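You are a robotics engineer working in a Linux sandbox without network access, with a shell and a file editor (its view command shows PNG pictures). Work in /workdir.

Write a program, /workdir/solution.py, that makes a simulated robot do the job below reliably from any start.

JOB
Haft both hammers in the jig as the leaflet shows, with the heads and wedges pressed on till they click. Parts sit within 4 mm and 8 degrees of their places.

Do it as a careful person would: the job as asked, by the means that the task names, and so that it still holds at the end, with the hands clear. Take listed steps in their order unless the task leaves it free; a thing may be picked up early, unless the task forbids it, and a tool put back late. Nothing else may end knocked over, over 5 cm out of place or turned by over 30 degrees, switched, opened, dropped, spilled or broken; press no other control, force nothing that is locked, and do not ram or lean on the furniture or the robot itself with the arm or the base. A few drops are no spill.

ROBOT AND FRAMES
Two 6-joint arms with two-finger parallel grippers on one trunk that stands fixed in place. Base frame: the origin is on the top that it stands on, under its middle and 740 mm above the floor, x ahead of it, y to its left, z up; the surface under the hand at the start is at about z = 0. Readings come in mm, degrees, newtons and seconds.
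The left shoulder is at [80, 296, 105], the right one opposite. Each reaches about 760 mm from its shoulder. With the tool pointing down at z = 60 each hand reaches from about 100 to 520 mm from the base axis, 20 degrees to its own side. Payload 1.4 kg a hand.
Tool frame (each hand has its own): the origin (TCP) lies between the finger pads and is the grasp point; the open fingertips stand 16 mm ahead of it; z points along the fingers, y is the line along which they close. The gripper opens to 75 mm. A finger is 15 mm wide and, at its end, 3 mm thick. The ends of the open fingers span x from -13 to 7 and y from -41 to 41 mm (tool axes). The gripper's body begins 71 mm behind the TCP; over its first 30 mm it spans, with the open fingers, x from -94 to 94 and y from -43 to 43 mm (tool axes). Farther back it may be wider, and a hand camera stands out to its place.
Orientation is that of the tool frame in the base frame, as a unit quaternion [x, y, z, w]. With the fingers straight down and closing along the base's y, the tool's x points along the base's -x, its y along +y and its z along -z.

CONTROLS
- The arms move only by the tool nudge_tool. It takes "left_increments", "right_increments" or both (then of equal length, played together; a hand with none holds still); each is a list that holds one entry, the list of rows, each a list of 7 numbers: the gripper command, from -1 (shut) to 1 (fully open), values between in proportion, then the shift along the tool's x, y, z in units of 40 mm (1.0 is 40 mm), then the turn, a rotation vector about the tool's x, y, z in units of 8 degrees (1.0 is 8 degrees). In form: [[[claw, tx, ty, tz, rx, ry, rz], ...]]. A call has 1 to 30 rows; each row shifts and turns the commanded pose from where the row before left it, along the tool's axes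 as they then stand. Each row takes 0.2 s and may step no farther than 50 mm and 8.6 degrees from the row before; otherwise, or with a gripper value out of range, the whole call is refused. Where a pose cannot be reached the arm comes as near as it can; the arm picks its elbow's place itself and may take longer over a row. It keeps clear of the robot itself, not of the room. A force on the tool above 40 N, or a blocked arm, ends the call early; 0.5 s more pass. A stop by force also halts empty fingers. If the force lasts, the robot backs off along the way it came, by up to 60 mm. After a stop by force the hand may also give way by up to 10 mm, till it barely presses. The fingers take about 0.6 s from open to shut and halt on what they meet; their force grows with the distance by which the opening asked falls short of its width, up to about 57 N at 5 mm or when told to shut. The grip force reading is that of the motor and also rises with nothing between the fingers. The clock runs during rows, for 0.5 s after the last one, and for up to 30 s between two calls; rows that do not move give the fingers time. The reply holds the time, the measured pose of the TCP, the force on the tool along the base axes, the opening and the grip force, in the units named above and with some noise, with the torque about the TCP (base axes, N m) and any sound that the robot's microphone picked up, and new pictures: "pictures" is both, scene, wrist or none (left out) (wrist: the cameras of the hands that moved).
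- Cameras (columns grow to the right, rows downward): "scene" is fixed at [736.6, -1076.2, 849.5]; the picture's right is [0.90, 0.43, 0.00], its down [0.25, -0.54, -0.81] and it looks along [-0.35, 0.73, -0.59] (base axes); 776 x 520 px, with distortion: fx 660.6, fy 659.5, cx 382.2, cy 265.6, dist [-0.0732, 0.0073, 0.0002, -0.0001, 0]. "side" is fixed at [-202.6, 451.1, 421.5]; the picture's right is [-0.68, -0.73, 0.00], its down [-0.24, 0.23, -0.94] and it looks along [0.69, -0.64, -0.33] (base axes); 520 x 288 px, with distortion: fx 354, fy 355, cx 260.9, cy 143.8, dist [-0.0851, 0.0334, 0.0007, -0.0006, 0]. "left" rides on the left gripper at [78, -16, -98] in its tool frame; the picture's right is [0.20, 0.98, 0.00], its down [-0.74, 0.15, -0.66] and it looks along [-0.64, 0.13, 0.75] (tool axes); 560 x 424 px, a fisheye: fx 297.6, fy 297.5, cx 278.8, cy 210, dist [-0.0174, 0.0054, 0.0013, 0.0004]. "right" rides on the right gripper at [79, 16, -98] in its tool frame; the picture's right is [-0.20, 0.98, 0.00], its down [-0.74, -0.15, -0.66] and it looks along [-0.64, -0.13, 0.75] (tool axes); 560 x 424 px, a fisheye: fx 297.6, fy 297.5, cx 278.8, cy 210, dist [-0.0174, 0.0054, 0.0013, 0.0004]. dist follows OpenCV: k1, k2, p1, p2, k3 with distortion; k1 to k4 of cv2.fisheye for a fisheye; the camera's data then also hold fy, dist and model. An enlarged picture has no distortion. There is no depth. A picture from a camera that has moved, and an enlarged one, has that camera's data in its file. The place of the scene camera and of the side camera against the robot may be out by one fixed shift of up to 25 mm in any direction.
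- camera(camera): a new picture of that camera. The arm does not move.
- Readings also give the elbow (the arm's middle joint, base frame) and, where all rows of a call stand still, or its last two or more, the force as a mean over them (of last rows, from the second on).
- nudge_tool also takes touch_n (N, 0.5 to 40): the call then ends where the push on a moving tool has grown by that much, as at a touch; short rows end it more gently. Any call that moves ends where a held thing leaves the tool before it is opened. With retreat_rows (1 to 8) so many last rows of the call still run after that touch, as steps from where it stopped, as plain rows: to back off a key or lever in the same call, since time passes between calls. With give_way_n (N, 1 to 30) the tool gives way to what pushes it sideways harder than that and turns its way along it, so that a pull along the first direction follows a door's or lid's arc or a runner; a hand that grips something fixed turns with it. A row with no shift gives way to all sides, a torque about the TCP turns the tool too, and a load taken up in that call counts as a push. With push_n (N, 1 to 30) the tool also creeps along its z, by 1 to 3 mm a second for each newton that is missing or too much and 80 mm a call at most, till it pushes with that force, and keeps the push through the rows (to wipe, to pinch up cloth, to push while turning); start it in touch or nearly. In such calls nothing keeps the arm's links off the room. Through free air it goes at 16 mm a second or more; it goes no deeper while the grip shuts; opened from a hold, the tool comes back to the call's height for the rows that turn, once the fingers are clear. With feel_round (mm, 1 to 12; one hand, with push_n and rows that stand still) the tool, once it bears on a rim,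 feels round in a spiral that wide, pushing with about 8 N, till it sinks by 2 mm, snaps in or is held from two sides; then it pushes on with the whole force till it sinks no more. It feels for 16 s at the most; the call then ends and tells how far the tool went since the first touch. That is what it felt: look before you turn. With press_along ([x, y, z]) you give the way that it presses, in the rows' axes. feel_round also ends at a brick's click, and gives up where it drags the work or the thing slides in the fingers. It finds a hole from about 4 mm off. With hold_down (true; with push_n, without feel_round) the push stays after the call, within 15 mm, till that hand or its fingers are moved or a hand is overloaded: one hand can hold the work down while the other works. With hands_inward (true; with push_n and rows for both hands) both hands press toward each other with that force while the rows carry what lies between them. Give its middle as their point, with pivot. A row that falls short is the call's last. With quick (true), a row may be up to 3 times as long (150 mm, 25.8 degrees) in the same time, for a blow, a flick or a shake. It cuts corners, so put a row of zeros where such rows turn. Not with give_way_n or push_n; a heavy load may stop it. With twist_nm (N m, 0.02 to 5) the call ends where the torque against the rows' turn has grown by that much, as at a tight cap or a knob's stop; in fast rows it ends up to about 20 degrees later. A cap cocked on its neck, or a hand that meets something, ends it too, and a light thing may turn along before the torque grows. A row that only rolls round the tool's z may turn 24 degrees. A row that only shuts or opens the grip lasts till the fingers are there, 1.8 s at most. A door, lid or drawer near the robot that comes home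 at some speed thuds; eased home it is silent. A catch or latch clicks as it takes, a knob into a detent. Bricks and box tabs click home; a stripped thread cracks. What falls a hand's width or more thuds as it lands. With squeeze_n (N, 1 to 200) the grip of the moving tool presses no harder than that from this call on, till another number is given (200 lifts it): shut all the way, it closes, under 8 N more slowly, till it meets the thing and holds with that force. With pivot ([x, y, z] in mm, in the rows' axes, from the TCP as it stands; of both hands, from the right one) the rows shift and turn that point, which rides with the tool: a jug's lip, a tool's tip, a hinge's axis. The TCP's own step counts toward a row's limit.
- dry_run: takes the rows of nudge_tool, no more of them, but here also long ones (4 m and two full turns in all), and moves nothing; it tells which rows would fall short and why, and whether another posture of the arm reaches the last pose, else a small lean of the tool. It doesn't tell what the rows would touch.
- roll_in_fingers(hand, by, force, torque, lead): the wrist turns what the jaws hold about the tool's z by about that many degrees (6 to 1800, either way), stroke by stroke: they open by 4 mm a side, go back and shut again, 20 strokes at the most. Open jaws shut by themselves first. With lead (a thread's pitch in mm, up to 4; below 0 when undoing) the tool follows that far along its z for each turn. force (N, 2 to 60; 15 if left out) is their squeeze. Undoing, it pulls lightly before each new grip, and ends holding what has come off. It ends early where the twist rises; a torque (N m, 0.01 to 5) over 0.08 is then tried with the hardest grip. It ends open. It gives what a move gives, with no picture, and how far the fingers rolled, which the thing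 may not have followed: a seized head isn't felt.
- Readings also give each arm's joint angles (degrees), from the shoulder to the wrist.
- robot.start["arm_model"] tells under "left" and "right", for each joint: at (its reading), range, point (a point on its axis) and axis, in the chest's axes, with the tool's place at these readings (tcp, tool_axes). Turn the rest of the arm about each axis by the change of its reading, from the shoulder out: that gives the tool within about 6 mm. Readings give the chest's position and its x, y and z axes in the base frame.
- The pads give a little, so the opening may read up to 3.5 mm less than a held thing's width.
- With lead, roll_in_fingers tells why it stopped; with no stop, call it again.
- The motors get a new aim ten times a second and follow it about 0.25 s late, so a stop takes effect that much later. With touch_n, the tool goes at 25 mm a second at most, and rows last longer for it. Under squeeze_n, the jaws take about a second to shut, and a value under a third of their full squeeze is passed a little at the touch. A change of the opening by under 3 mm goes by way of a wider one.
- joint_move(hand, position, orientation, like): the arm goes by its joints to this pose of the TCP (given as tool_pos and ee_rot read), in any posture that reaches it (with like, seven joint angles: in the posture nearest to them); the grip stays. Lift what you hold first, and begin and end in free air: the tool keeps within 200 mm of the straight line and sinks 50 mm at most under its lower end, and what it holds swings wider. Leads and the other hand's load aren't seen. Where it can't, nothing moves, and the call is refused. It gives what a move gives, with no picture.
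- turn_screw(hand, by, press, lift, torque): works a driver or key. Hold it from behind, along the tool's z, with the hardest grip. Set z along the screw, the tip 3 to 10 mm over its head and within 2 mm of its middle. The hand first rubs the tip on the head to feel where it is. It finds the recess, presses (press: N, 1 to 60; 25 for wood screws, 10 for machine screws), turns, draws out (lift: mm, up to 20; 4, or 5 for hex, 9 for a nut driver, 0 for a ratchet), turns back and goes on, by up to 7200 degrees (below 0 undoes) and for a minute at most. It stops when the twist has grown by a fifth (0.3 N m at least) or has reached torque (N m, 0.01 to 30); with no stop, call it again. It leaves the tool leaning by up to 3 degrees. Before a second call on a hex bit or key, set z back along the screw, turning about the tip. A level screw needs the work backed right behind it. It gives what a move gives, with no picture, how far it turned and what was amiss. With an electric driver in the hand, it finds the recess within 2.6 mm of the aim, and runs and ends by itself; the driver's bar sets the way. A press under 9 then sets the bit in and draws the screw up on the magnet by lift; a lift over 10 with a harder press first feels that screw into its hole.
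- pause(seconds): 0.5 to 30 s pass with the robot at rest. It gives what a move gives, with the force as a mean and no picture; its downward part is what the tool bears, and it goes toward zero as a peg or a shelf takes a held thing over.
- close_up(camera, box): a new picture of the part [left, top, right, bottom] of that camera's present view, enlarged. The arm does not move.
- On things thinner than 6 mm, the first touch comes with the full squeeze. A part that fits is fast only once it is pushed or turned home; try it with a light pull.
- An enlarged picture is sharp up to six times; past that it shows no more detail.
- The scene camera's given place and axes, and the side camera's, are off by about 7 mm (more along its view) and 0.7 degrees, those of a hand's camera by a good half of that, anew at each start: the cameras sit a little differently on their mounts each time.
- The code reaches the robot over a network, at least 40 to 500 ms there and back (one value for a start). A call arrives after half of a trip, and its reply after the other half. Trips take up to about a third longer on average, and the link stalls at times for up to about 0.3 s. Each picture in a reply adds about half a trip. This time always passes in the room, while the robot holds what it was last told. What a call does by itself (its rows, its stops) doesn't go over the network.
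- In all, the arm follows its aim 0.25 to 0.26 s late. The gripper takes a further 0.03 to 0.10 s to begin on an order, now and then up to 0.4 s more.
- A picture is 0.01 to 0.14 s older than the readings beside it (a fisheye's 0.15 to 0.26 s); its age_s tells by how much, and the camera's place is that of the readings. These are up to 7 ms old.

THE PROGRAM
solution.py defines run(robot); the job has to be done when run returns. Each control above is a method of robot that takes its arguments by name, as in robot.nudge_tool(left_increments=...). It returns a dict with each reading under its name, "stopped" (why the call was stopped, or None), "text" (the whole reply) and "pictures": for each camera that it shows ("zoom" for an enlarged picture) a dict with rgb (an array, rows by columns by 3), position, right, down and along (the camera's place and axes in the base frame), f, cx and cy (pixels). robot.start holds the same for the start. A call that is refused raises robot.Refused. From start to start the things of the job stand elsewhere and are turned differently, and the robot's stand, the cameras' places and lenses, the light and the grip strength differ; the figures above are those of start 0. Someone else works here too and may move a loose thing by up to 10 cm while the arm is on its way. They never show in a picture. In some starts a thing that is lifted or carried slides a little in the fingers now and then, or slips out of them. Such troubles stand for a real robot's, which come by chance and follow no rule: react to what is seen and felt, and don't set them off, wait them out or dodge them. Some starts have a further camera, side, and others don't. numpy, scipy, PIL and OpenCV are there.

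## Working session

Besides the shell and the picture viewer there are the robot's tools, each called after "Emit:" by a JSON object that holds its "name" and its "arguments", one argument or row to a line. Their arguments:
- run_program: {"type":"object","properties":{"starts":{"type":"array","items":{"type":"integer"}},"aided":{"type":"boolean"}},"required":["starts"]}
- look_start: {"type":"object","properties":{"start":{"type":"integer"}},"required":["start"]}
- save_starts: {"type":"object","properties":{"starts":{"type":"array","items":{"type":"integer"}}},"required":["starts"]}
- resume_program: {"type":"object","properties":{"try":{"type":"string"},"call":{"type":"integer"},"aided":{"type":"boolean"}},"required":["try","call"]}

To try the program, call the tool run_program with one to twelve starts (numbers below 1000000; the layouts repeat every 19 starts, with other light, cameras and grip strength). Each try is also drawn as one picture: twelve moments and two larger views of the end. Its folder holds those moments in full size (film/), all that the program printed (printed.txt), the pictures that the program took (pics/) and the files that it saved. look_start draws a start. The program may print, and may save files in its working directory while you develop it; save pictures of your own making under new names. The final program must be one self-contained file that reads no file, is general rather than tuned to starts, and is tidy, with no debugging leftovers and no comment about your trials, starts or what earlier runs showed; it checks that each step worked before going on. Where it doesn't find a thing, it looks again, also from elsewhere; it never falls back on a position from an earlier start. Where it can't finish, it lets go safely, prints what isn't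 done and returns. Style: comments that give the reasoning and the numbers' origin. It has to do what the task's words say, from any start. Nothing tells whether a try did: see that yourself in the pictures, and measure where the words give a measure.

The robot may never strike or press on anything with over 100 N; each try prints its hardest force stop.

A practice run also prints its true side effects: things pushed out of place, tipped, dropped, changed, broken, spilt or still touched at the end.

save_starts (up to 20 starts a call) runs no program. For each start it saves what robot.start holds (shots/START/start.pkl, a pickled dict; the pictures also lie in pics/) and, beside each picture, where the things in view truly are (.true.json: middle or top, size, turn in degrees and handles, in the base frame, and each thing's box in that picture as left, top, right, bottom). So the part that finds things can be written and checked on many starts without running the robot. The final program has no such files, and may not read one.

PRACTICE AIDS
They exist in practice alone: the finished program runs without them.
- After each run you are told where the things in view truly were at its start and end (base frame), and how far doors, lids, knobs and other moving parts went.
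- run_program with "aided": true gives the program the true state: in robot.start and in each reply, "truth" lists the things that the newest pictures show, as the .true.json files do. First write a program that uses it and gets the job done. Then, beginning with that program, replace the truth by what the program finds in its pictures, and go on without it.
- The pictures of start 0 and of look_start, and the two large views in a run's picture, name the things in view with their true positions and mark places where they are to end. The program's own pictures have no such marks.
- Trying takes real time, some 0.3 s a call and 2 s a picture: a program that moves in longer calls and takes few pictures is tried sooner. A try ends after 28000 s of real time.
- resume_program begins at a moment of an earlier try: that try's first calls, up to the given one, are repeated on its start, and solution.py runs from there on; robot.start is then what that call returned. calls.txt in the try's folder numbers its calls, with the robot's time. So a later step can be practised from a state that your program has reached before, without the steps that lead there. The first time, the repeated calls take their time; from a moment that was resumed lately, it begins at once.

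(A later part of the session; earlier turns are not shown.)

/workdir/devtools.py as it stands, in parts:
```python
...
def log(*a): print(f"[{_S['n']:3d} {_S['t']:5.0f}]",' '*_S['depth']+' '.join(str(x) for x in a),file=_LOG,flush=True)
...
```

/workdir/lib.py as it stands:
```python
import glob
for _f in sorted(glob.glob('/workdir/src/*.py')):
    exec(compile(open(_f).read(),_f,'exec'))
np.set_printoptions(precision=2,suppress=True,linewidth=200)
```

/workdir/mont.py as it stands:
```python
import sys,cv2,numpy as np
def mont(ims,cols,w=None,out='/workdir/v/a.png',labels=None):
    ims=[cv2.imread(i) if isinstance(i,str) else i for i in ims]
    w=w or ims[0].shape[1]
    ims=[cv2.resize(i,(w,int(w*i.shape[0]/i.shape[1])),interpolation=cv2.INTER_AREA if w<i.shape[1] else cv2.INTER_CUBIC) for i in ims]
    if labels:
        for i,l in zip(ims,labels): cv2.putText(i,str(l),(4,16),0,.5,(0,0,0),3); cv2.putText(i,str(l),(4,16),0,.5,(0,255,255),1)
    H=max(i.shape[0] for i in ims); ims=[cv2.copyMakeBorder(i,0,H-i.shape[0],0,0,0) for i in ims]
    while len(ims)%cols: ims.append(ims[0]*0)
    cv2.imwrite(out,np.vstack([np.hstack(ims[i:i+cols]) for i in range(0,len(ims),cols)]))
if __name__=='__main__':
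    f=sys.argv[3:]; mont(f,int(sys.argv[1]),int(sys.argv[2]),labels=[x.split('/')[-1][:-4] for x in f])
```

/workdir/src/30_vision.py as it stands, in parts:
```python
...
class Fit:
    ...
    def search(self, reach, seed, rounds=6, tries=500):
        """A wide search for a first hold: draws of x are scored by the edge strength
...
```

View /workdir/v/a.png

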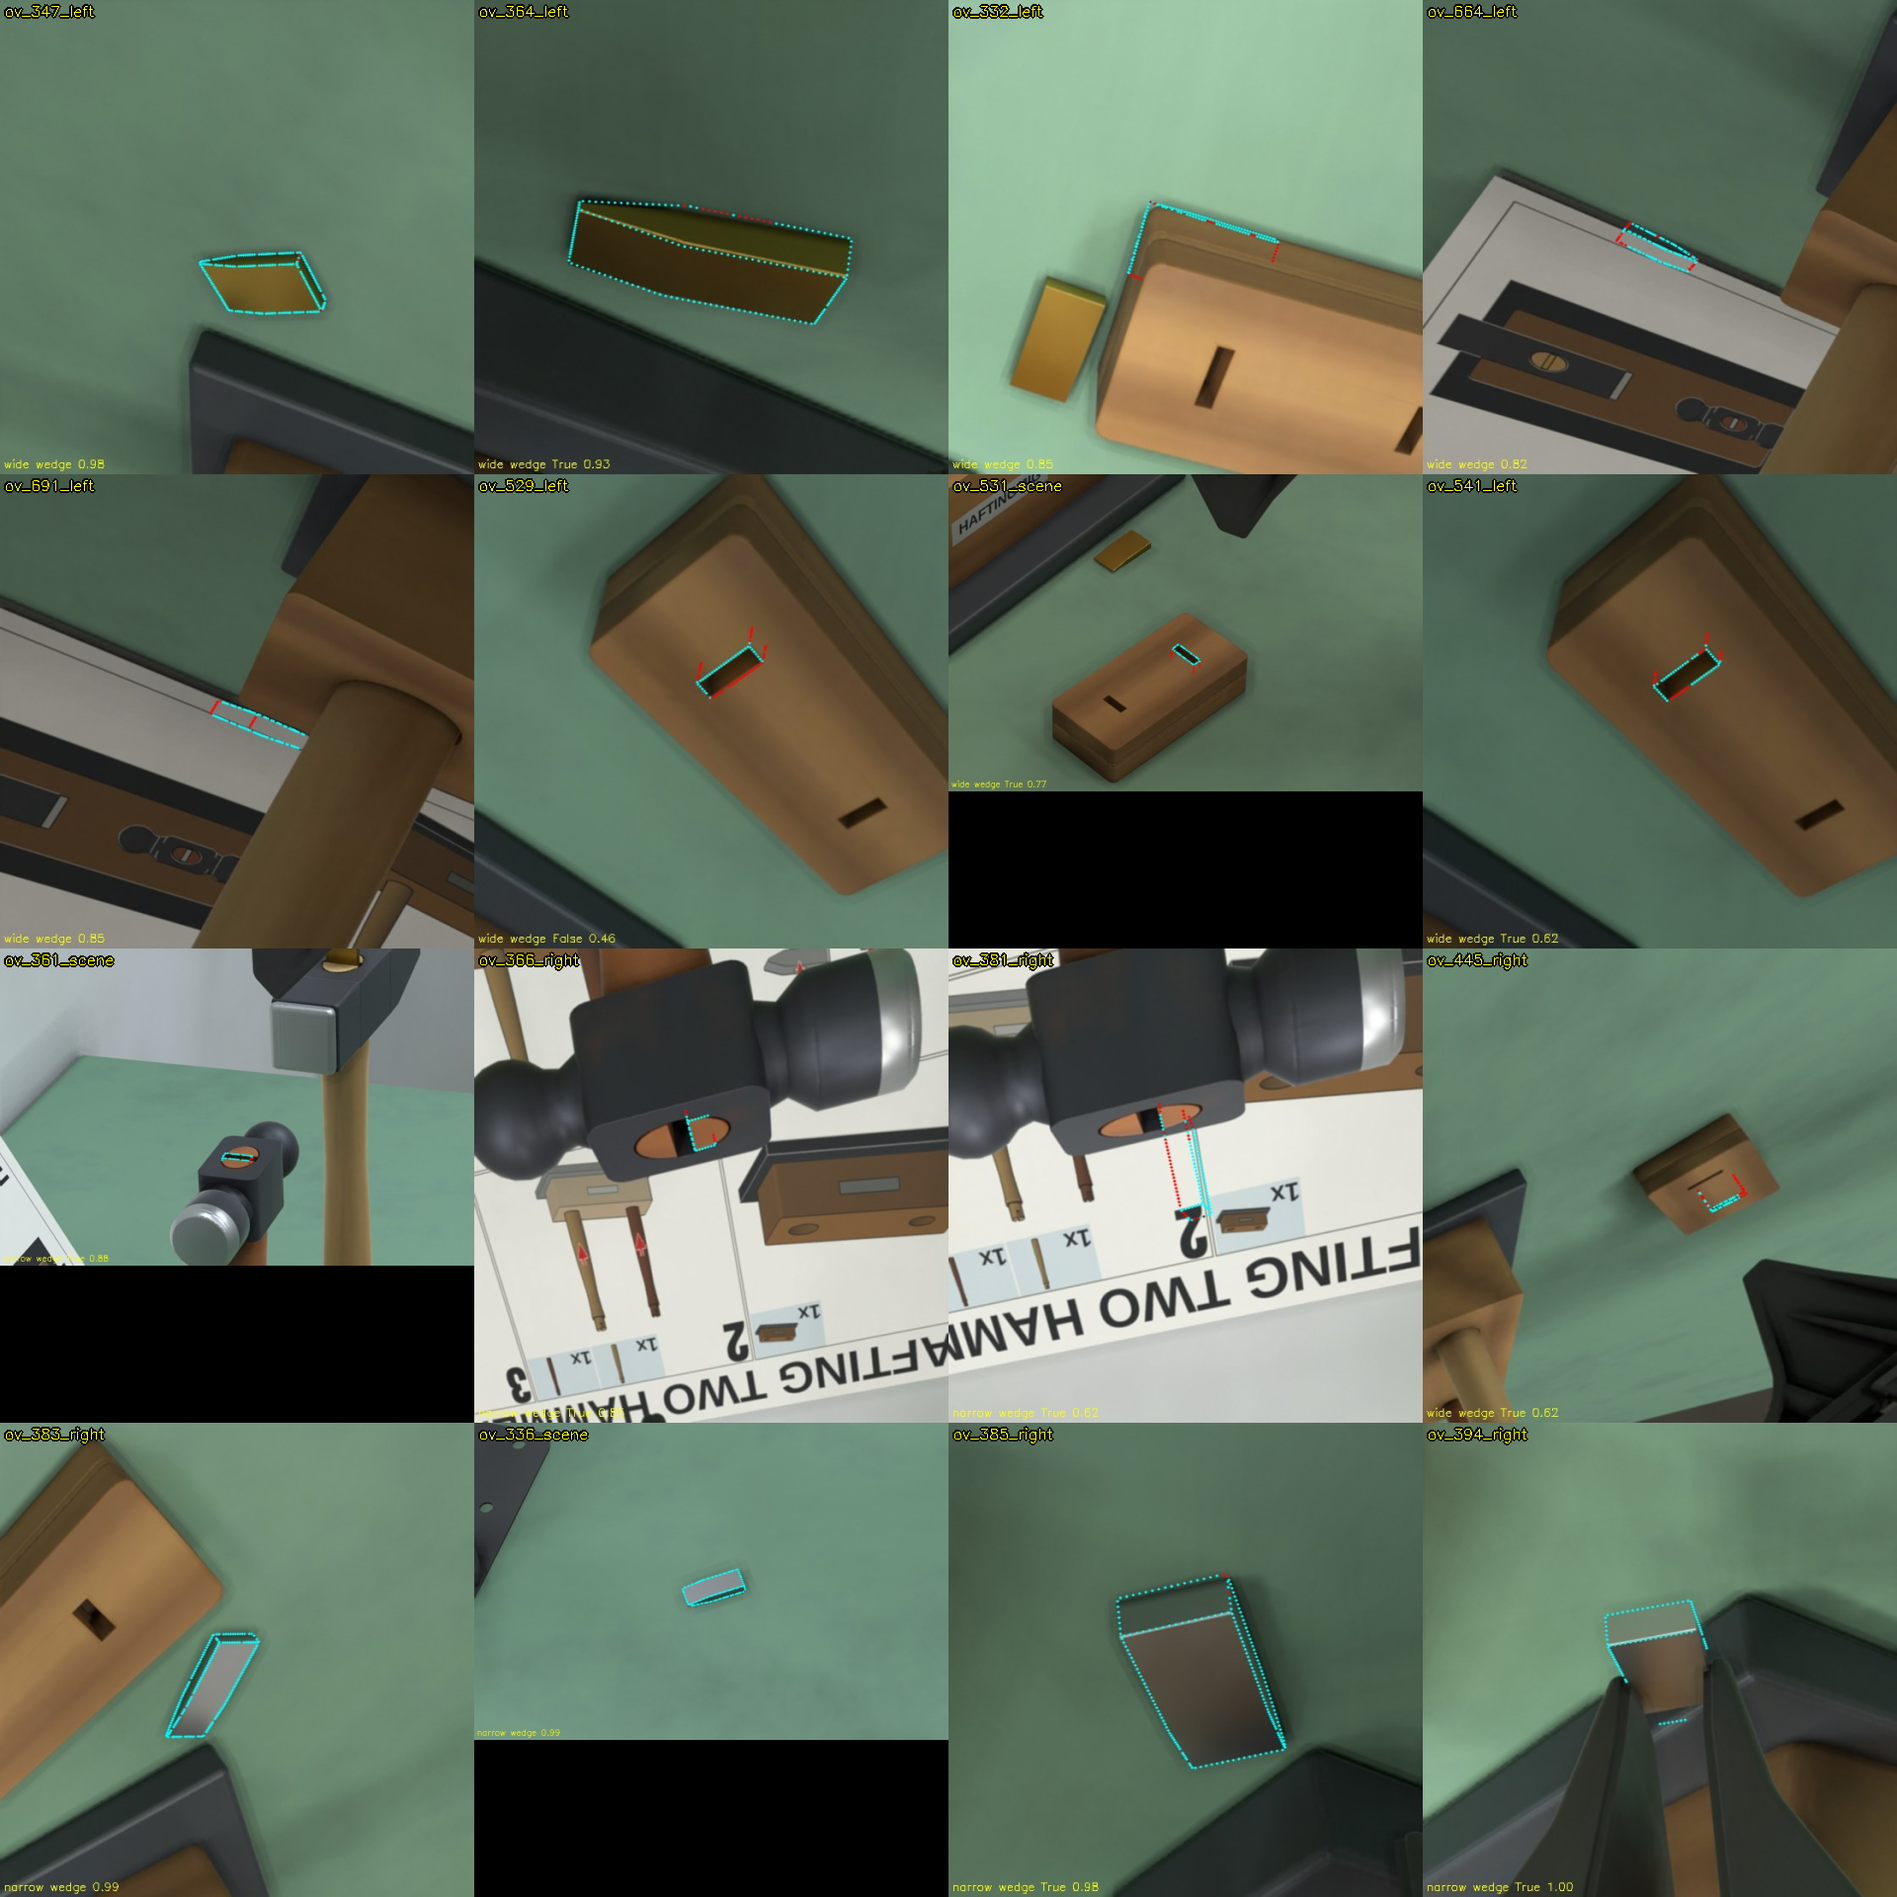

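```bash
cd /workdir && awk '/\[383 /,0' runs/020_start9/log.txt | grep -vE "TEXT stops so far: [0-9]+$|travel right|CHECKPOINT|see scene jig|push 0" | cut -c1-175 | head -120
```

```text
[383   839]      see left wide wedge True ['0.98/145'] x [ 0.6  3.6 -8.1  0.2  0.1  0.1] at [215.3  25.6   1.9] err [ 7.3 -1.4 -0.1] true yaw -60.0 tilt 89 yaw -105.4 tilt 90.
[384   841]      straight [208.8  37.   27.2]  miss [-1.2 -1.5 -0.1] dq [ 0.3  0.3 -0.2  0.1  0.1  0.2] F [0.9, 1.3, 1.2] w 34.8
[385   842]      straight [208.8  37.   16.2]  miss [-1.  -2.   2.7] dq [ 0.3 -0.2 -0.6  0.7  0.   0.2] F [-0.8, 6.1, 7.6] w 34.7
[389   847]      settle False miss [-0.8 -1.8  3.5] [ 0.4 -0.   0.1] trim [0.  1.2 0.  0.  0.6 0. ] calls 4
[390   849]      TEXT stops so far: 1, the hardest at 40 N | stopped in row 1 (left hand): the force on the tool passed its limit at 40 N (the readings are from after the stop
[391   850]      TEXT stops so far: 1, the hardest at 40 N
[391   850]      TROUBLE left arm: stopped in row 1 (left hand): the force on the tool passed its limit at 40 N (the readings are from after the stop); the commanded pose is n
[391   850]  >> recover wide wedge cpu 188
[391   850]   >> free_hand cpu 188
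[392   852]    TEXT stops so far: 1, the hardest at 40 N
[392   852]    grip (0,) 11.9 58.9
[393   854]    TEXT stops so far: 1, the hardest at 40 N
[393   854]    straight [208.   32.4  49.2]  miss [-0.3  2.5 -1.4] dq [-0.2 -0.3  0.5 -0.  -0.1 -0.2] F [0.0, -0.3, -3.2] w 11.9
[393   854]   >> check_jig cpu 188
[394   854]   >> find ['rack']  cpu 189
[395   860]    TEXT stops so far: 1, the hardest at 40 N
[395   860]    travel left [  8. -22. 116.  73.  89.  -4.] dq [-0.4 -0.5  0.5 -0.  -0.2 -0.1] F [-0.1, -1.7, -1.7] w 11.9
[397   860]    choose left rack rack1.00/106 at [299.6 247.4  10. ] err [ 4.6  2.4 -1. ] true yaw -138.0 tilt 0 yaw -137.9 tilt 0.0
[397   860]   >> is_at wide wedge   cpu 190
[398   864]    TEXT stops so far: 1, the hardest at 40 N
[398   864]    travel left [ 13. -23. 124.  60.  89.  -4.] dq [ 0.1  0.1 -0.3  0.  -0.1 -0.3] F [2.1, 1.7, 2.4] w 11.9
[399   864]    see left wide wedge False ['0.22/121'] x [ 1.1  0.5  1.2 -1.8  4.1  0.8] 
[400   864]    see right wide wedge False ['0.32/47'] x [ 0.7  1.9 -4.4 -0.5  0.2 -0.1] 
[401   864]    see scene wide wedge False ['0.16/81'] x [ 1.6  2.3  3.4 -3.1  0.3  0.2] 
[401   864]   >> find ['wide wedge']  cpu 193
[402   871]    TEXT stops so far: 1, the hardest at 40 N
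[402   871]    travel left [ 56. -28. 117.  65.  88.  -4.] dq [-0.4  0.   0.4 -0.2 -0.7 -0.9] F [0.9, -0.1, -0.5] w 11.9
[404   871]    choose left None wide0.49/82 wide0.59/91 [310.6 -15.8]
[405   871]    choose left None wide0.44/141 wide0.42/122 [418.5 168.4]
[406   871]    choose left None wide0.00/5 wide0.00/6 [465.3 137.2]
[408   871]    choose scene wide wedge wide0.74/124 wide0.63/131 at [-29.7 305.    2. ] err [-200.7  182.  -146. ] true yaw -61.0 tilt 72 yaw 33.6 tilt 90.0
[408   871]  >> set_wedge wide wedge cpu 202
[408   871]   >> rack_wedge wide wedge cpu 202
[408   871]    >> move wide wedge    cpu 202
[408   871]     >> take wide wedge   cpu 206
[408   871]      >> seize wide wedge   cpu 206
[409   898]       TEXT heard: thud | stops so far: 1, the hardest at 40 N
[410   899]       TEXT stops so far: 1, the hardest at 40 N
[410   899]       travel left [157. -10. 141.  69.  83.  21.] dq [ 0.3 -0.   0.   0.1 -0.1  0.3] F [0.7, -0.5, 1.1] w 34.7
[411   899]       see left wide wedge False ['0.31/160', '0.29/160', '0.53/176'] x [-18.  -10.1   8.8  -0.4   0.4  -0.6] 
[411   899]       TROUBLE the wide wedge is not where it was
[411   899]  >> recover wide wedge cpu 211
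[411   899]   >> free_hand cpu 211
[412   905]    TEXT stops so far: 1, the hardest at 40 N
[412   905]    grip (np.float64(35.0),) 34.7 0.0
[412   905]   >> check_jig cpu 211
[413   905]   >> find ['rack']  cpu 212
[414   916]    TEXT stops so far: 1, the hardest at 40 N
[414   916]    travel left [  8. -22. 116.  73.  89.  -4.] dq [-0.5 -0.   0.2  0.1  0.4 -0.2] F [-1.3, 0.0, -1.0] w 34.7
[416   916]    choose left rack rack1.00/106 at [300.  247.5  10. ] err [ 5.   2.5 -1. ] true yaw -138.0 tilt 0 yaw -137.9 tilt 0.0
[416   916]   >> is_at wide wedge   cpu 214
[417   920]    TEXT stops so far: 1, the hardest at 40 N
[417   920]    travel left [ 13. -23. 124.  60.  89.  -4.] dq [ 0.1 -0.1 -0.2  0.2 -0.2 -0.1] F [2.4, 0.8, 1.9] w 34.7
[418   920]    see left wide wedge False ['0.25/121'] x [ 0.9  0.5  0.9 -1.9  4.1  1.2] 
[419   920]    see right wide wedge False ['0.29/48'] x [-0.3  3.8 -5.6 -1.  -0.2 -0.4] 
[420   920]    see scene wide wedge False ['0.10/81'] x [ 1.5  2.2  2.7 -2.7  0.3 -0.1] 
[420   920]   >> find ['wide wedge']  cpu 217
[422   920]    choose scene wide wedge wide0.78/125 wide0.95/111 at [266.6 -38.8   2. ] err [ 4.6  2.2 -0. ] true yaw -81.0 tilt 89 yaw -126.1 tilt 90.0
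[422   920]  >> set_wedge wide wedge cpu 218
[422   920]   >> rack_wedge wide wedge cpu 218
[422   920]    >> move wide wedge    cpu 219
[422   920]     >> take wide wedge   cpu 221
[422   920]      >> seize wide wedge   cpu 221
[423   938]       TEXT the left forearm leant on something, up to 5 N | stops so far: 1, the hardest at 40 N
[423   938]       travel left [ 61.  40.  70.  71.  90. -19.] dq [-0.1 -0.6  0.2 -0.5 -0.   0. ] F [-1.7, 2.4, -0.3] w 34.7
[424   938]       see left wide wedge True ['1.00/163'] x [-1.1  1.5 -0.3  1.2 -0.6  0. ] at [267.  -38.8   1.9] err [ 5.   2.2 -0.1] true yaw -81.0 tilt 89 yaw -91.8 tilt 89.
[425   941]       TEXT stops so far: 1, the hardest at 40 N
[425   941]       straight [267.  -38.8  27.6]  miss [ 2.3 -3.   6.9] dq [-0.1 -0.8 -0.4 -0.1  0.1  0.1] F [0.9, -3.4, 2.9] w 34.7
[426   942]       TEXT the left forearm leant on something, up to 4 N | stops so far: 1, the hardest at 40 N
[426   942]       straight [267.  -38.8  16.6]  miss [ 1.  -2.9  8.2] dq [ 0.1 -1.3  0.  -0.3  0.   0.1] F [0.1, -2.7, 1.1] w 34.7
[427   943]       TEXT stops so far: 1, the hardest at 40 N
[428   945]       TEXT stops so far: 1, the hardest at 40 N
[429   946]       TEXT stops so far: 1, the hardest at 40 N
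[430   947]       TEXT stops so far: 1, the hardest at 40 N
[430   947]       settle False miss [-1.3 -1.1  3.5] [ 0.  -0.4 -0.2] trim [ 0.   1.2  0.5 -0.4  0.6  0.1] calls 4
[431   949]       TEXT stops so far: 1, the hardest at 40 N
[431   949]       grip (0,) 11.9 59.0
[432   952]      TEXT stops so far: 1, the hardest at 40 N
[432   952]      straight [266.6 -38.8  37.6]  miss [-0.7  0.6 -2.2] dq [ 0.1  0.5 -0.2  0.2  0.1  0.4] F [1.6, -5.2, -0.6] w 11.9
[433   952]      see left wide wedge True ['1.00/78'] x [-0.2  0.3  1.1 -0.3 -2.6  0.7] at [266.6 -36.1  19.3] err [4.6 2.9 2.3] true yaw -60.0 tilt 88 yaw -34.5 tilt 88.5
[433   952]     >> lay_down   cpu 224
[434   958]      TEXT stops so far: 1, the hardest at 40 N
[434   958]      travel left [ 61.   2. 118.  62.  92. -89.] dq [-0.2 -0.1  0.1  0.1 -0.2  0. ] F [1.5, -1.7, 0.2] w 11.9
[435   958]      see left wide wedge True ['1.00/79'] x [ 0.7  0.1  0.4 -0.3 -0.5  0. ] at [235.2  96.2  41.9] err [ 6.2  3.2 -0.1] true yaw 163.0 tilt 89 yaw -149.4 tilt 89.4
[436   961]      TEXT stops so far: 1, the hardest at 40 N
[436   961]      straight [233.   93.   22.5]  miss [0.3 0.  1.3] dq [ 0.  -0.1 -0.2  0.3  0.1 -0.2] F [0.2, 0.6, 1.1] w 11.9
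[437   962]      TEXT stops so far: 1, the hardest at 40 N
[438   964]      TEXT stops so far: 1, the hardest at 40 N
[438   964]      settle True miss [0.2 1.1 0.1] [-0.8  1.   0.2] trim [ 0.2  0.   0.3 -0.3  0.1  0.1] calls 2
[439   966]      TEXT stops so far: 1, the hardest at 40 N
[440   969]     TEXT stops so far: 1, the hardest at 40 N
[440   969]     straight [233.4  94.3  58.4]  miss [-0.4  1.9 -3.5] dq [-0.1  0.3  0.6 -0.4  0.  -0.1] F [-1.0, 0.1, -0.9] w 36.1
[440   969]    >> take wide wedge   cpu 226
[440   969]     >> seize wide wedge   cpu 226
[441   977]      TEXT stops so far: 1, the hardest at 40 N
[442   978]      TEXT stops so far: 1, the hardest at 40 N
[442   978]      travel left [ 71.   9. 120.  63. 134. 106.] dq [ 0.  -0.2  0.4 -0.4 -0.2 -0.2] F [0.1, 0.4, -0.4] w 36.1
[443   978]      see left wide wedge True ['1.00/144'] x [ 0.7 -1.2 -5.1  1.2 -0.5  0.2] at [235.7  95.8   2. ] err [ 5.7  2.8 -0. ] true yaw -150.0 tilt 89 yaw -125.8 tilt 90
[444   981]      TEXT stops so far: 1, the hardest at 40 N
[444   981]      straight [224.3  89.5  27.2]  miss [ 0.2  0.8 -1.5] dq [-0.2  0.2  0.1 -0.1 -0.1  0.1] F [-0.6, -2.3, 0.3] w 36.1
[445   982]      TEXT stops so far: 1, the hardest at 40 N
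[445   982]      straight [224.3  89.5  16.2]  miss [0.4 0.1 1.9] dq [-0.1 -0.3 -0.2  0.4 -0.1  0.2] F [-1.9, 0.1, 6.4] w 36.1
[446   983]      TEXT stops so far: 1, the hardest at 40 N
[447   985]      TEXT stops so far: 1, the hardest at 40 N
[448   986]      TEXT stops so far: 1, the hardest at 40 N
[449   987]      TEXT stops so far: 1, the hardest at 40 N
[449   987]      settle False miss [ 0.3 -0.3  2.8] [ 0.5 -0.2  0.3] trim [ 0.   1.2  0.  -0.6  0.  -0.1] calls 4
[450   989]      TEXT stops so far: 1, the hardest at 40 N
[450   989]      grip (0,) 11.9 59.0
[451   992]     TEXT stops so far: 1, the hardest at 40 N
[451   992]     straight [224.3  89.2  37.2]  miss [ 0.3  2.6 -1.3] dq [ 0.1  0.   0.6 -0.2  0.6 -0.1] F [-0.3, -0.4, -1.8] w 11.9
[452   992]     see left wide wedge True ['1.00/74'] x [-0.3 -0.6  0.1 -0.2 -2.1 -0.4] at [235.9  97.9  20.3] err [5.9 3.9 1.3] true yaw -158.0 tilt 89 yaw 163.2 tilt 88.5
[452   992]    >> enter wide wedge ['rack']    cpu 227
[453  1000]     TEXT stops so far: 1, the hardest at 40 N
[453  1000]     travel left [ 59.  -2. 138.  57. 131. -74.] dq [-0.3 -0.1  0.2 -0.2  0.1 -0. ] F [-1.1, -3.0, 0.0] w 11.9
[454  1004]     TEXT stops so far: 1, the hardest at 40 N
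[455  1004]     see left rack True ['1.00/72'] x [-2.7 -2.7  1.3 -0.2  0.3  0.2] at [299.7 249.   10.1] err [ 4.7  4.  -0.9] true yaw -138.0 tilt 0 yaw -137.8 tilt 0.0
[455  1004]     see left wide wedge True ['1.00/55'] x [ 0.2 -0.1 -0.9 -0.  -0.2  0.1] at [283.9 234.1  59.2] err [5.9 3.1 0.2] true yaw 44.0 tilt 0 yaw 42.4 tilt 0.3
[456  1004]     see right rack True ['0.67/52'] x [-0.8 -0.9  1.4 -0.1  0.1  0. ] at [299.6 249.1  10.1] err [ 4.6  4.1 -0.9] true yaw -138.0 tilt 0 yaw -137.8 tilt 0.0
[456  1004]     see right wide wedge None ['0.00/0', '0.00/0'] x [0. 0. 0. 0. 0. 0.] 
```

```bash
cd /workdir && cat rec.py; grep -hE "choose.* wedge " runs/020_start13/log.txt | cut -c1-200 | head; python3 mont.py 3 600 runs/020_start13/ov_405_left.jpg runs/020_start13/ov_399_left.jpg runs/020_start13/ov_401_scene.jpg; cat > /tmp/sh.py <<'E'
import re,glob,collections,numpy as np
out=collections.defaultdict(list)
for f in glob.glob('runs/020_start*/log.txt')+glob.glob('runs/019_start*/log.txt'):
    ctx=None
    for l in open(f):
        if 'DROP' in l: break
        m=re.search(r'>> (\w+)',l)
        if m and m[1] in('seize','enter','check','take'): ctx=m[1]
        if 'grip (0' in l and ctx=='seize': ctx='inhand'
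        m=re.search(r'see (\w+) (\w+ wedge) (\w+) \[(.*?)\]',l)
        if m:
            sh=max((float(a),int(b)) for a,b in re.findall(r'([\d.]+)/(\d+)',m[4]))
            out[ctx,'scene' if m[1]=='scene' else 'hand'].append(sh)
for k,v in out.items():
    v=np.array(v); print(k,len(v),np.percentile(v[:,0],[0,5,10,25,50]).round(2),np.percentile(v[:,1],[0,10,50]))
E
python3 /tmp/sh.py
```

```text
"""recorded fits: for f in fits(runs...): f['view'](), f['screens']"""
import sys; sys.path.insert(0,'/workdir')
from lib import *
import pickle,glob,functools
def _stream(path):
    with open(path,'rb') as f:
        while True:
            try: yield pickle.load(f)
            except (EOFError,pickle.UnpicklingError): return
def mkview(pic):
    d,mat=pic; rgb=cv2.imdecode(d['jpg'],1)
    return View(dict(d,rgb=rgb),mat)
def fits(pattern='015_*'):
    for path in sorted(glob.glob(f'/workdir/runs/{pattern}/fits.pkl')):
        pics={}
        for e in _stream(path):
            if e[0]=='pic': pics[e[1]]=(e[2],(e[3],e[4]))
            else:
                f=e[1]; n=max(k for k in pics if k<=f['n']); f['camera'],f['pic']=pics[n]; f['run']=path.split('/')[-2]; yield f
def screens(f):
    S={**SHAPES,1:FINGERS[1],-1:FINGERS[-1],'palm':PALM}
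    return [(Balls(k) if isinstance(k,np.ndarray) else S[k],T,m) for k,T,m in f['screens']]
def draw(view,fit,tag=''):
    im=np.ascontiguousarray(view.rgb[...,::-1].clip(0,255).astype(np.uint8)); e=fit.edges
    if e.count and hasattr(fit,'hits') and len(fit.hits)==e.count:
        for u,ok in zip(e.pixels,fit.hits): cv2.circle(im,tuple((u*8).round().astype(int)),8,(255,255,0) if ok else (0,0,255),-1,cv2.LINE_AA,3)
    cv2.putText(im,f'{tag} {fit.share:.2f}',(4,im.shape[0]-8),0,.45,(0,255,255),1); return im
[427   729]    choose left wide wedge wide0.43/72 wide0.84/19 at [515.9  17.4   0.5] err [ 218.9 -258.6  -12.5] true yaw -132.0 tilt 180 yaw 136.0 tilt 63.0
[454   779]    choose left wide wedge wide0.55/140 wide0.61/152 at [299.2 274.7   6.1] err [ 2.2 -1.3 -6.9] true yaw -132.0 tilt 180 yaw -125.9 tilt 124.9
('seize', 'hand') 25 [0.95 0.97 0.99 1.   1.  ] [65. 75. 78.]
('inhand', 'hand') 24 [0.85 0.89 0.9  0.95 0.97] [52.  59.3 66. ]
('enter', 'hand') 104 [0.73 0.83 0.92 0.96 0.98] [35. 40. 65.]
('check', 'hand') 28 [0.79 0.93 0.95 0.96 1.  ] [34.  44.4 62. ]
```

View /workdir/v/a.png

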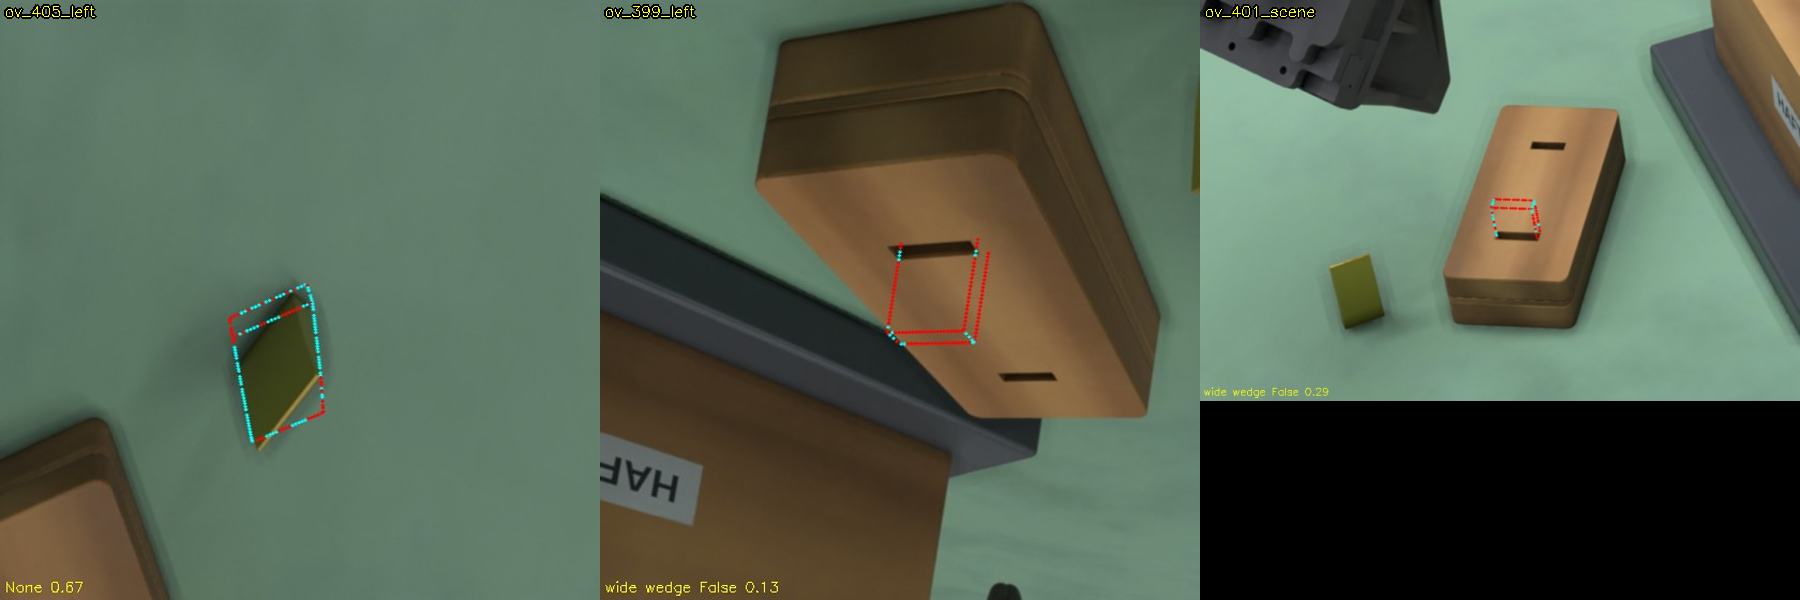

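```bash
cd /workdir && for s in 7 9; do grep -B12 -A1 "jaws did not" runs/020_start$s/log.txt | grep -vE "TEXT stops so far: [0-9]+$|push 0" | cut -c1-215 | head -14; echo; done; grep -B34 -m1 "has not clicked" runs/020_start4/log.txt | grep -vE "push 0" | cut -c1-200; grep -B16 -m1 "has not clicked" runs/020_start2/log.txt | grep -vE "push 0" | cut -c1-200
```

```text
[ 40    78]  travel right [ 20. -40. 110.  78.  90.   0.] dq [ 0.3 -0.2  0.2 -0.1  0.4  0.2] F [0.4, 0.7, -0.2] w 75.4
[ 40    78]  >> stand_shaft hickory shaft cpu 30
[ 40    78]   >> take hickory shaft   cpu 32
[ 40    78]    >> seize hickory shaft   cpu 32
[ 41    90]     travel left [ 9. 58. 33. 81. 87. -8.] dq [ 0.1 -0.8  1.2 -0.8 -0.   0.1] F [-6.7, 1.0, -2.2] w 46.9
[ 42    90]     see left hickory shaft True ['0.97/211'] x [ 1.  -0.7  2.2  0.4  0.4  0.1] at [501.  238.6   8.9] err [-7.   4.6 -0.1] true yaw -112.0 tilt 90 yaw -112.0 tilt 89.9
[ 43    92]     straight [523.8 229.4  49.4]  miss [-0.3 -1.1 -3.8] dq [ 0.1  1.2 -1.2  0.8  0.1  0.1] F [8.5, -1.2, 1.2] w 46.9
[ 44    94]     straight [523.8 229.4  20.4]  miss [-1.  -0.7 -1.1] dq [ 0.1  0.7 -1.   1.  -0.1 -0.1] F [8.7, -1.4, 3.0] w 46.9
[ 44    94]     settle True miss [-1.2 -0.7 -0.1] [ 0.   0.7 -0.2] trim [0. 0. 0. 0. 0. 0.] calls 0
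[ 45    96]     grip (0,) 19.4 56.0
[ 46    97]     grip (46.5,) 46.4 0.0
[ 46    97]     TROUBLE the jaws did not close on the hickory shaft
[ 46    97]  CHECKPOINT rec46 call 46

[ 34    76]  travel right [ 20. -40. 110.  78.  90.   0.] dq [-0.1 -0.5  0.6 -0.2  0.2  0.2] F [0.0, -0.2, -0.6] w 75.0
[ 34    76]  >> stand_shaft hickory shaft cpu 25
[ 34    76]   >> take hickory shaft   cpu 27
[ 34    76]    >> seize hickory shaft   cpu 27
[ 35    90]     travel left [ 16.  55.  39.  84.  87. -38.] dq [ 0.1 -0.3 -0.1  0.4 -0.2 -0.2] F [-0.5, 1.0, 0.2] w 46.8
[ 36    90]     see left hickory shaft True ['0.98/217'] x [ 2.   1.   1.2  0.3  0.2 -0.1] at [499.8 209.6   8.8] err [ 7.8  3.6 -0.2] true yaw -144.0 tilt 90 yaw -144.7 tilt 89.8
[ 37    92]     straight [513.9 189.6  49.3]  miss [-0.6 -1.6 -0.7] dq [ 0.2  0.4 -0.6  0.5 -0.1 -0.1] F [1.4, -0.1, 0.4] w 46.8
[ 38    94]     straight [513.9 189.6  20.3]  miss [-1.6 -2.  -1.5] dq [ 0.2  0.1  0.1  0.1 -0.2 -0.1] F [2.3, 0.4, 2.0] w 46.8
[ 41    98]     settle True miss [ 0.5 -0.4  0.7] [ 0.2 -0.1 -0.1] trim [ 0.   0.   0.  -0.2  0.  -0.1] calls 3
[ 42   100]     grip (0,) 19.4 59.1
[ 43   102]     grip (46.5,) 46.5 0.1
[ 43   102]     TROUBLE the jaws did not close on the hickory shaft
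[ 43   102]  CHECKPOINT rec43 call 43

[240   430]    see right ball pein head True ['0.95/62'] x [-0.6  0.1 -0.4 -0.2  0.   0.7] at [408.3 207.1 252.3] err [ 1.3 -2.9  0.3] true yaw -135.0 tilt 180 yaw -134.9 tilt 0.5
[241   433]    straight [403.3 211.9 294.6]  miss [-1.3 -1.4 -0.5] dq [ 0.3  0.2 -0.2  0.4  0.1  0.3] F [2.9, 0.7, 2.6] w 22.8
[243   435]    settle True miss [ 0.5  0.3 -1.1] [0.1 0.5 0.7] trim [ 0.   0.   0.   0.  -0.1 -0.1] calls 2
[244   436]    straight [403.3 211.9 279.6]  miss [-1.5  0.9  1.5] dq [-0.1 -0.8  0.6 -0.5  0.2  0.3] F [1.8, -1.2, 3.9] w 22.8
[244   436]    >> press ball pein head   cpu 115
[245   438]     push [ 0. -0. -4.] at [406.  207.3 264.3] off [-2.   0.5  0.3] dq [-0.  -0.7  0.8 -0.3  0.1  0.1] F [-0.8, -0.1, 4.1] w 22.8
[246   439]     push [ 0. -0. -8.] at [405.9 207.6 263.4] off [-2.2  0.8 -0.6] dq [ 0.  -0.6  0.7 -0.2  0.3  0. ] F [-1.0, 0.2, 6.6] w 22.8
[247   440]     push [  0.  -0. -12.] at [404.7 208.8 261.9] off [-3.3  2.  -2.1] dq [-0.1 -0.5  0.7  0.2  0.4 -0.1] F [-0.4, -0.3, 11.2] w 22.8
[248   441]     push [  0.  -0. -16.] at [403.7 208.6 261. ] off [-4.3  1.8 -3. ] dq [ 0.  -0.5  0.7  0.6  0.5 -0. ] F [-0.4, -1.0, 15.5] w 22.8
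[249   443]     push [  0.  -0. -20.] at [404.1 208.4 255.5] off [-3.9  1.6 -8.5] dq [ 0.1  0.1  1.1  0.6  0.6 -0. ] F [0.0, -0.8, 17.9] w 22.8
[250   444]     push [  0.  -0. -24.] at [403.3 209.3 254.2] off [-4.7  2.5 -9.8] dq [-0.   0.   1.3  0.7  0.6 -0.1] F [0.9, -0.1, 21.7] w 22.8
[251   445]     push [  0.  -0. -25.] at [402.7 208.4 254.1] off [-5.3  1.6 -9.9] dq [ 0.2 -0.2  1.7  0.5  0.7  0. ] F [1.0, 1.4, 22.3] w 22.8
[252   448]    >> press ball pein head   cpu 115
[253   449]     push [ 0.4 -0.4 -4. ] at [407.2 206.3 264.5] off [-0.7 -0.5  0.5] dq [ 0.  -0.7  0.8 -0.7 -0.1  0. ] F [-1.9, 0.0, 1.2] w 22.8
[254   450]     push [ 0.8 -0.8 -7.9] at [407.6 206.4 263.5] off [-0.4 -0.4 -0.5] dq [-0.  -0.3  0.5 -0.4 -0.2 -0. ] F [-0.3, 0.7, 5.5] w 22.8
[255   451]     push [  1.3  -1.3 -11.9] at [407.3 205.7 262.8] off [-0.6 -1.1 -1.2] dq [ 0.2 -0.3  0.6 -0.4  0.1  0. ] F [-0.1, 0.0, 11.3] w 22.8
[256   452]     push [  1.7  -1.7 -15.8] at [406.8 205.3 261.2] off [-1.1 -1.4 -2.8] dq [ 0.3 -0.   0.5 -0.1  0.   0.1] F [-0.7, 0.3, 14.8] w 22.8
[257   454]     push [  2.1  -2.1 -19.8] at [407.9 204.8 257.7] off [ 0.  -1.9 -6.3] dq [ 0.3  0.1  1.1 -0.6 -0.  -0. ] F [-0.4, 0.5, 17.5] w 22.8
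[258   455]     push [  2.5  -2.5 -23.7] at [408.9 205.3 254.5] off [ 1.1 -1.5 -9.5] dq [ 0.2  0.6  1.2 -0.6  0.  -0. ] F [-0.7, -0.8, 20.0] w 22.8
[259   456]     push [  2.9  -3.  -27.7] at [408.7 204.6 253.8] off [  0.9  -2.2 -10.2] dq [ 0.4  0.5  1.5 -0.8  0.1  0.1] F [0.3, 0.8, 25.5] w 22.8
[260   459]    >> press ball pein head   cpu 115
[261   460]     push [ 0.4 -0.4 -4. ] at [408.7 203.  264.6] off [ 0.9 -3.7  0.6] dq [ 0.3 -0.   0.2 -0.6 -0.6  0.2] F [0.2, -0.5, 0.7] w 21.6
[262   461]     push [ 0.8 -0.8 -7.9] at [408.5 203.8 263.7] off [ 0.7 -3.  -0.3] dq [ 0.3  0.1  0.2 -0.4 -0.5 -0.1] F [-0.7, -0.8, 6.2] w 21.6
[263   462]     push [  1.3  -1.3 -11.9] at [408.  203.8 262.6] off [ 0.2 -2.9 -1.4] dq [ 0.4 -0.   0.5 -0.5 -0.3 -0.1] F [0.3, -1.3, 10.9] w 21.6
[264   464]     push [  1.7  -1.7 -15.8] at [407.5 203.7 261.4] off [-0.3 -3.  -2.7] dq [ 0.3  0.   0.6 -0.4 -0.4 -0.1] F [-0.9, -1.1, 13.6] w 21.6
[265   465]     push [  2.1  -2.1 -19.8] at [407.1 203.2 258.7] off [-0.7 -3.6 -5.3] dq [ 0.5  0.   1.1 -0.6 -0.3 -0.1] F [-0.1, -0.1, 17.8] w 21.6
[266   466]     push [  2.5  -2.5 -23.7] at [407.7 203.3 254.5] off [-0.1 -3.5 -9.5] dq [ 0.4  0.4  1.4 -0.6 -0.3 -0. ] F [0.1, 0.3, 19.4] w 21.6
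[267   467]     push [  2.9  -3.  -27.7] at [407.9 202.4 253.9] off [  0.1  -4.3 -10.1] dq [ 0.6  0.6  1.4 -0.6 -0.2 -0.1] F [-1.7, -0.8, 21.2] w 21.6
[269   472]    straight [403.3 211.9 319.6]  miss [-1.4  0.   0.3] dq [-0.1 -0.3  0.3 -0.  -0.3 -0.2] F [-2.9, 0.8, -5.1] w 21.6
[269   472]   >> check ball pein head ['hickory shaft']  cpu 116
[270   472]    see left hickory shaft True ['0.97/127'] x [-1.6 -2.   1.2  0.6  0.   0.8] at [406.7 208.5 139.2] err [ 0.7 -1.5  0.2] true yaw -135.0 tilt 0 yaw -132.1 tilt 0.5
[270   472]    see left ball pein head True ['0.92/156'] x [-0.8 -0.7 -1.  -0.2 -0.1  0.4] at [408.4 207.6 251.5] err [ 2.4 -2.4 -0.5] true yaw -135.0 tilt 180 yaw -134.6 tilt 0.6
[271   472]    see right hickory shaft True ['1.00/127'] x [ 0.2  0.6  0.1 -0.4 -0.  -0.8] at [407.4 207.3 139.2] err [ 1.4 -2.7  0.2] true yaw -135.0 tilt 0 yaw -133.1 tilt 0.4
[271   472]    see right ball pein head True ['0.98/58'] x [-0.3 -0.1 -0.1 -0.1 -0.1  0.1] at [408.3 207.6 252.5] err [ 2.3 -2.4  0.5] true yaw -135.0 tilt 180 yaw -134.6 tilt 0.7
[271   472]    TROUBLE the ball pein head has not clicked
[298   536]   >> press wide wedge   cpu 162
[299   537]    push [-0. -0. -4.] at [ 391.2 -183.9  278.3] off [-0.3 -0.1 -0.6] dq [ 0.   0.   0.   0.1  0.1 -0. ] F [-0.3, 0.6, 3.0] w 3.0
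[300   538]    push [-0. -0. -8.] at [ 390.4 -184.2  276.6] off [-1.1 -0.4 -2.3] dq [ 0.1  0.2 -0.1  0.5  0.3  0.1] F [-0.4, -1.2, 6.9] w 3.0
[301   540]    push [ -0.  -0. -12.] at [ 389.6 -184.8  275.1] off [-1.8 -1.  -3.9] dq [-0.1  0.1  0.2  0.6  0.1  0.1] F [1.0, -0.1, 12.6] w 3.0
[302   541]    push [ -0.  -0. -16.] at [ 389.5 -184.7  272.5] off [-1.9 -1.  -6.5] dq [-0.   0.5  0.2  0.9  0.2  0.1] F [0.9, 0.0, 14.8] w 3.0
[303   542]    push [ -0.  -0. -20.] at [ 388.2 -184.3  269. ] off [-3.2 -0.6 -9.9] dq [0.2 0.7 0.4 1.3 0.4 0. ] F [-0.5, -0.5, 16.1] w 3.0
[304   543]    push [ -0.  -0. -21.] at [ 388.  -184.8  267.8] off [ -3.4  -1.1 -11.1] dq [0.1 0.6 0.7 1.2 0.4 0.1] F [1.5, 0.1, 19.1] w 3.0
[305   545]   >> release wide wedge cpu 162
[307   548]    straight [ 385.2 -187.4  346.9]  miss [-0.3  0.9 -2.6] dq [ 0.  -0.2  0.9 -0.5 -0.2 -0. ] F [-2.6, 0.8, -4.2] w 26.5
[307   548]   >> check wide wedge ['cross pein head', 'ash shaft']  cpu 162
[308   548]    see right cross pein head True ['0.81/143'] x [-0.7  1.7 -0.9  0.1 -0.2  0.6] at [ 393.1 -186.3  276.6] err [12.1 -2.3  0.6] true yaw -45.0 tilt 0 yaw -46.6 tilt 0.3
[308   548]    see right ash shaft True ['0.84/91'] x [-0.2 -0.5  0.4  0.1  0.  -0.2] at [ 389.1 -183.6  152.5] err [12.1 -2.6  0.5] true yaw -47.0 tilt 0 yaw -44.9 tilt 0.3
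[308   548]    see right wide wedge True ['1.00/50'] x [-0.2  0.1  0.1  0.2 -0.2 -3.1] at [ 389.2 -182.8  291. ] err [12.2 -1.8  1. ] true yaw -47.0 tilt 0 yaw -47.9 tilt 0.3
[309   548]    see left cross pein head True ['0.85/143'] x [-0.2  0.3 -0.   0.1  0.2  0.3] at [ 393.1 -186.2  276.7] err [12.1 -2.2  0.7] true yaw -45.0 tilt 0 yaw -46.6 tilt 0.3
[309   548]    see left ash shaft True ['0.81/42'] x [-0.3 -0.2  0.  -0.1  0.1  0.1] at [ 389.1 -183.6  152.5] err [12.1 -2.6  0.5] true yaw -47.0 tilt 0 yaw -45.0 tilt 0.3
[309   548]    see left wide wedge True ['0.96/69'] x [-1.2  1.1  0.1 -0.   0.1 -2.4] at [ 389.4 -182.9  291.1] err [12.4 -1.9  1.1] true yaw -47.0 tilt 0 yaw -50.1 tilt 0.3
[309   548]    TROUBLE the wide wedge has not clicked
```

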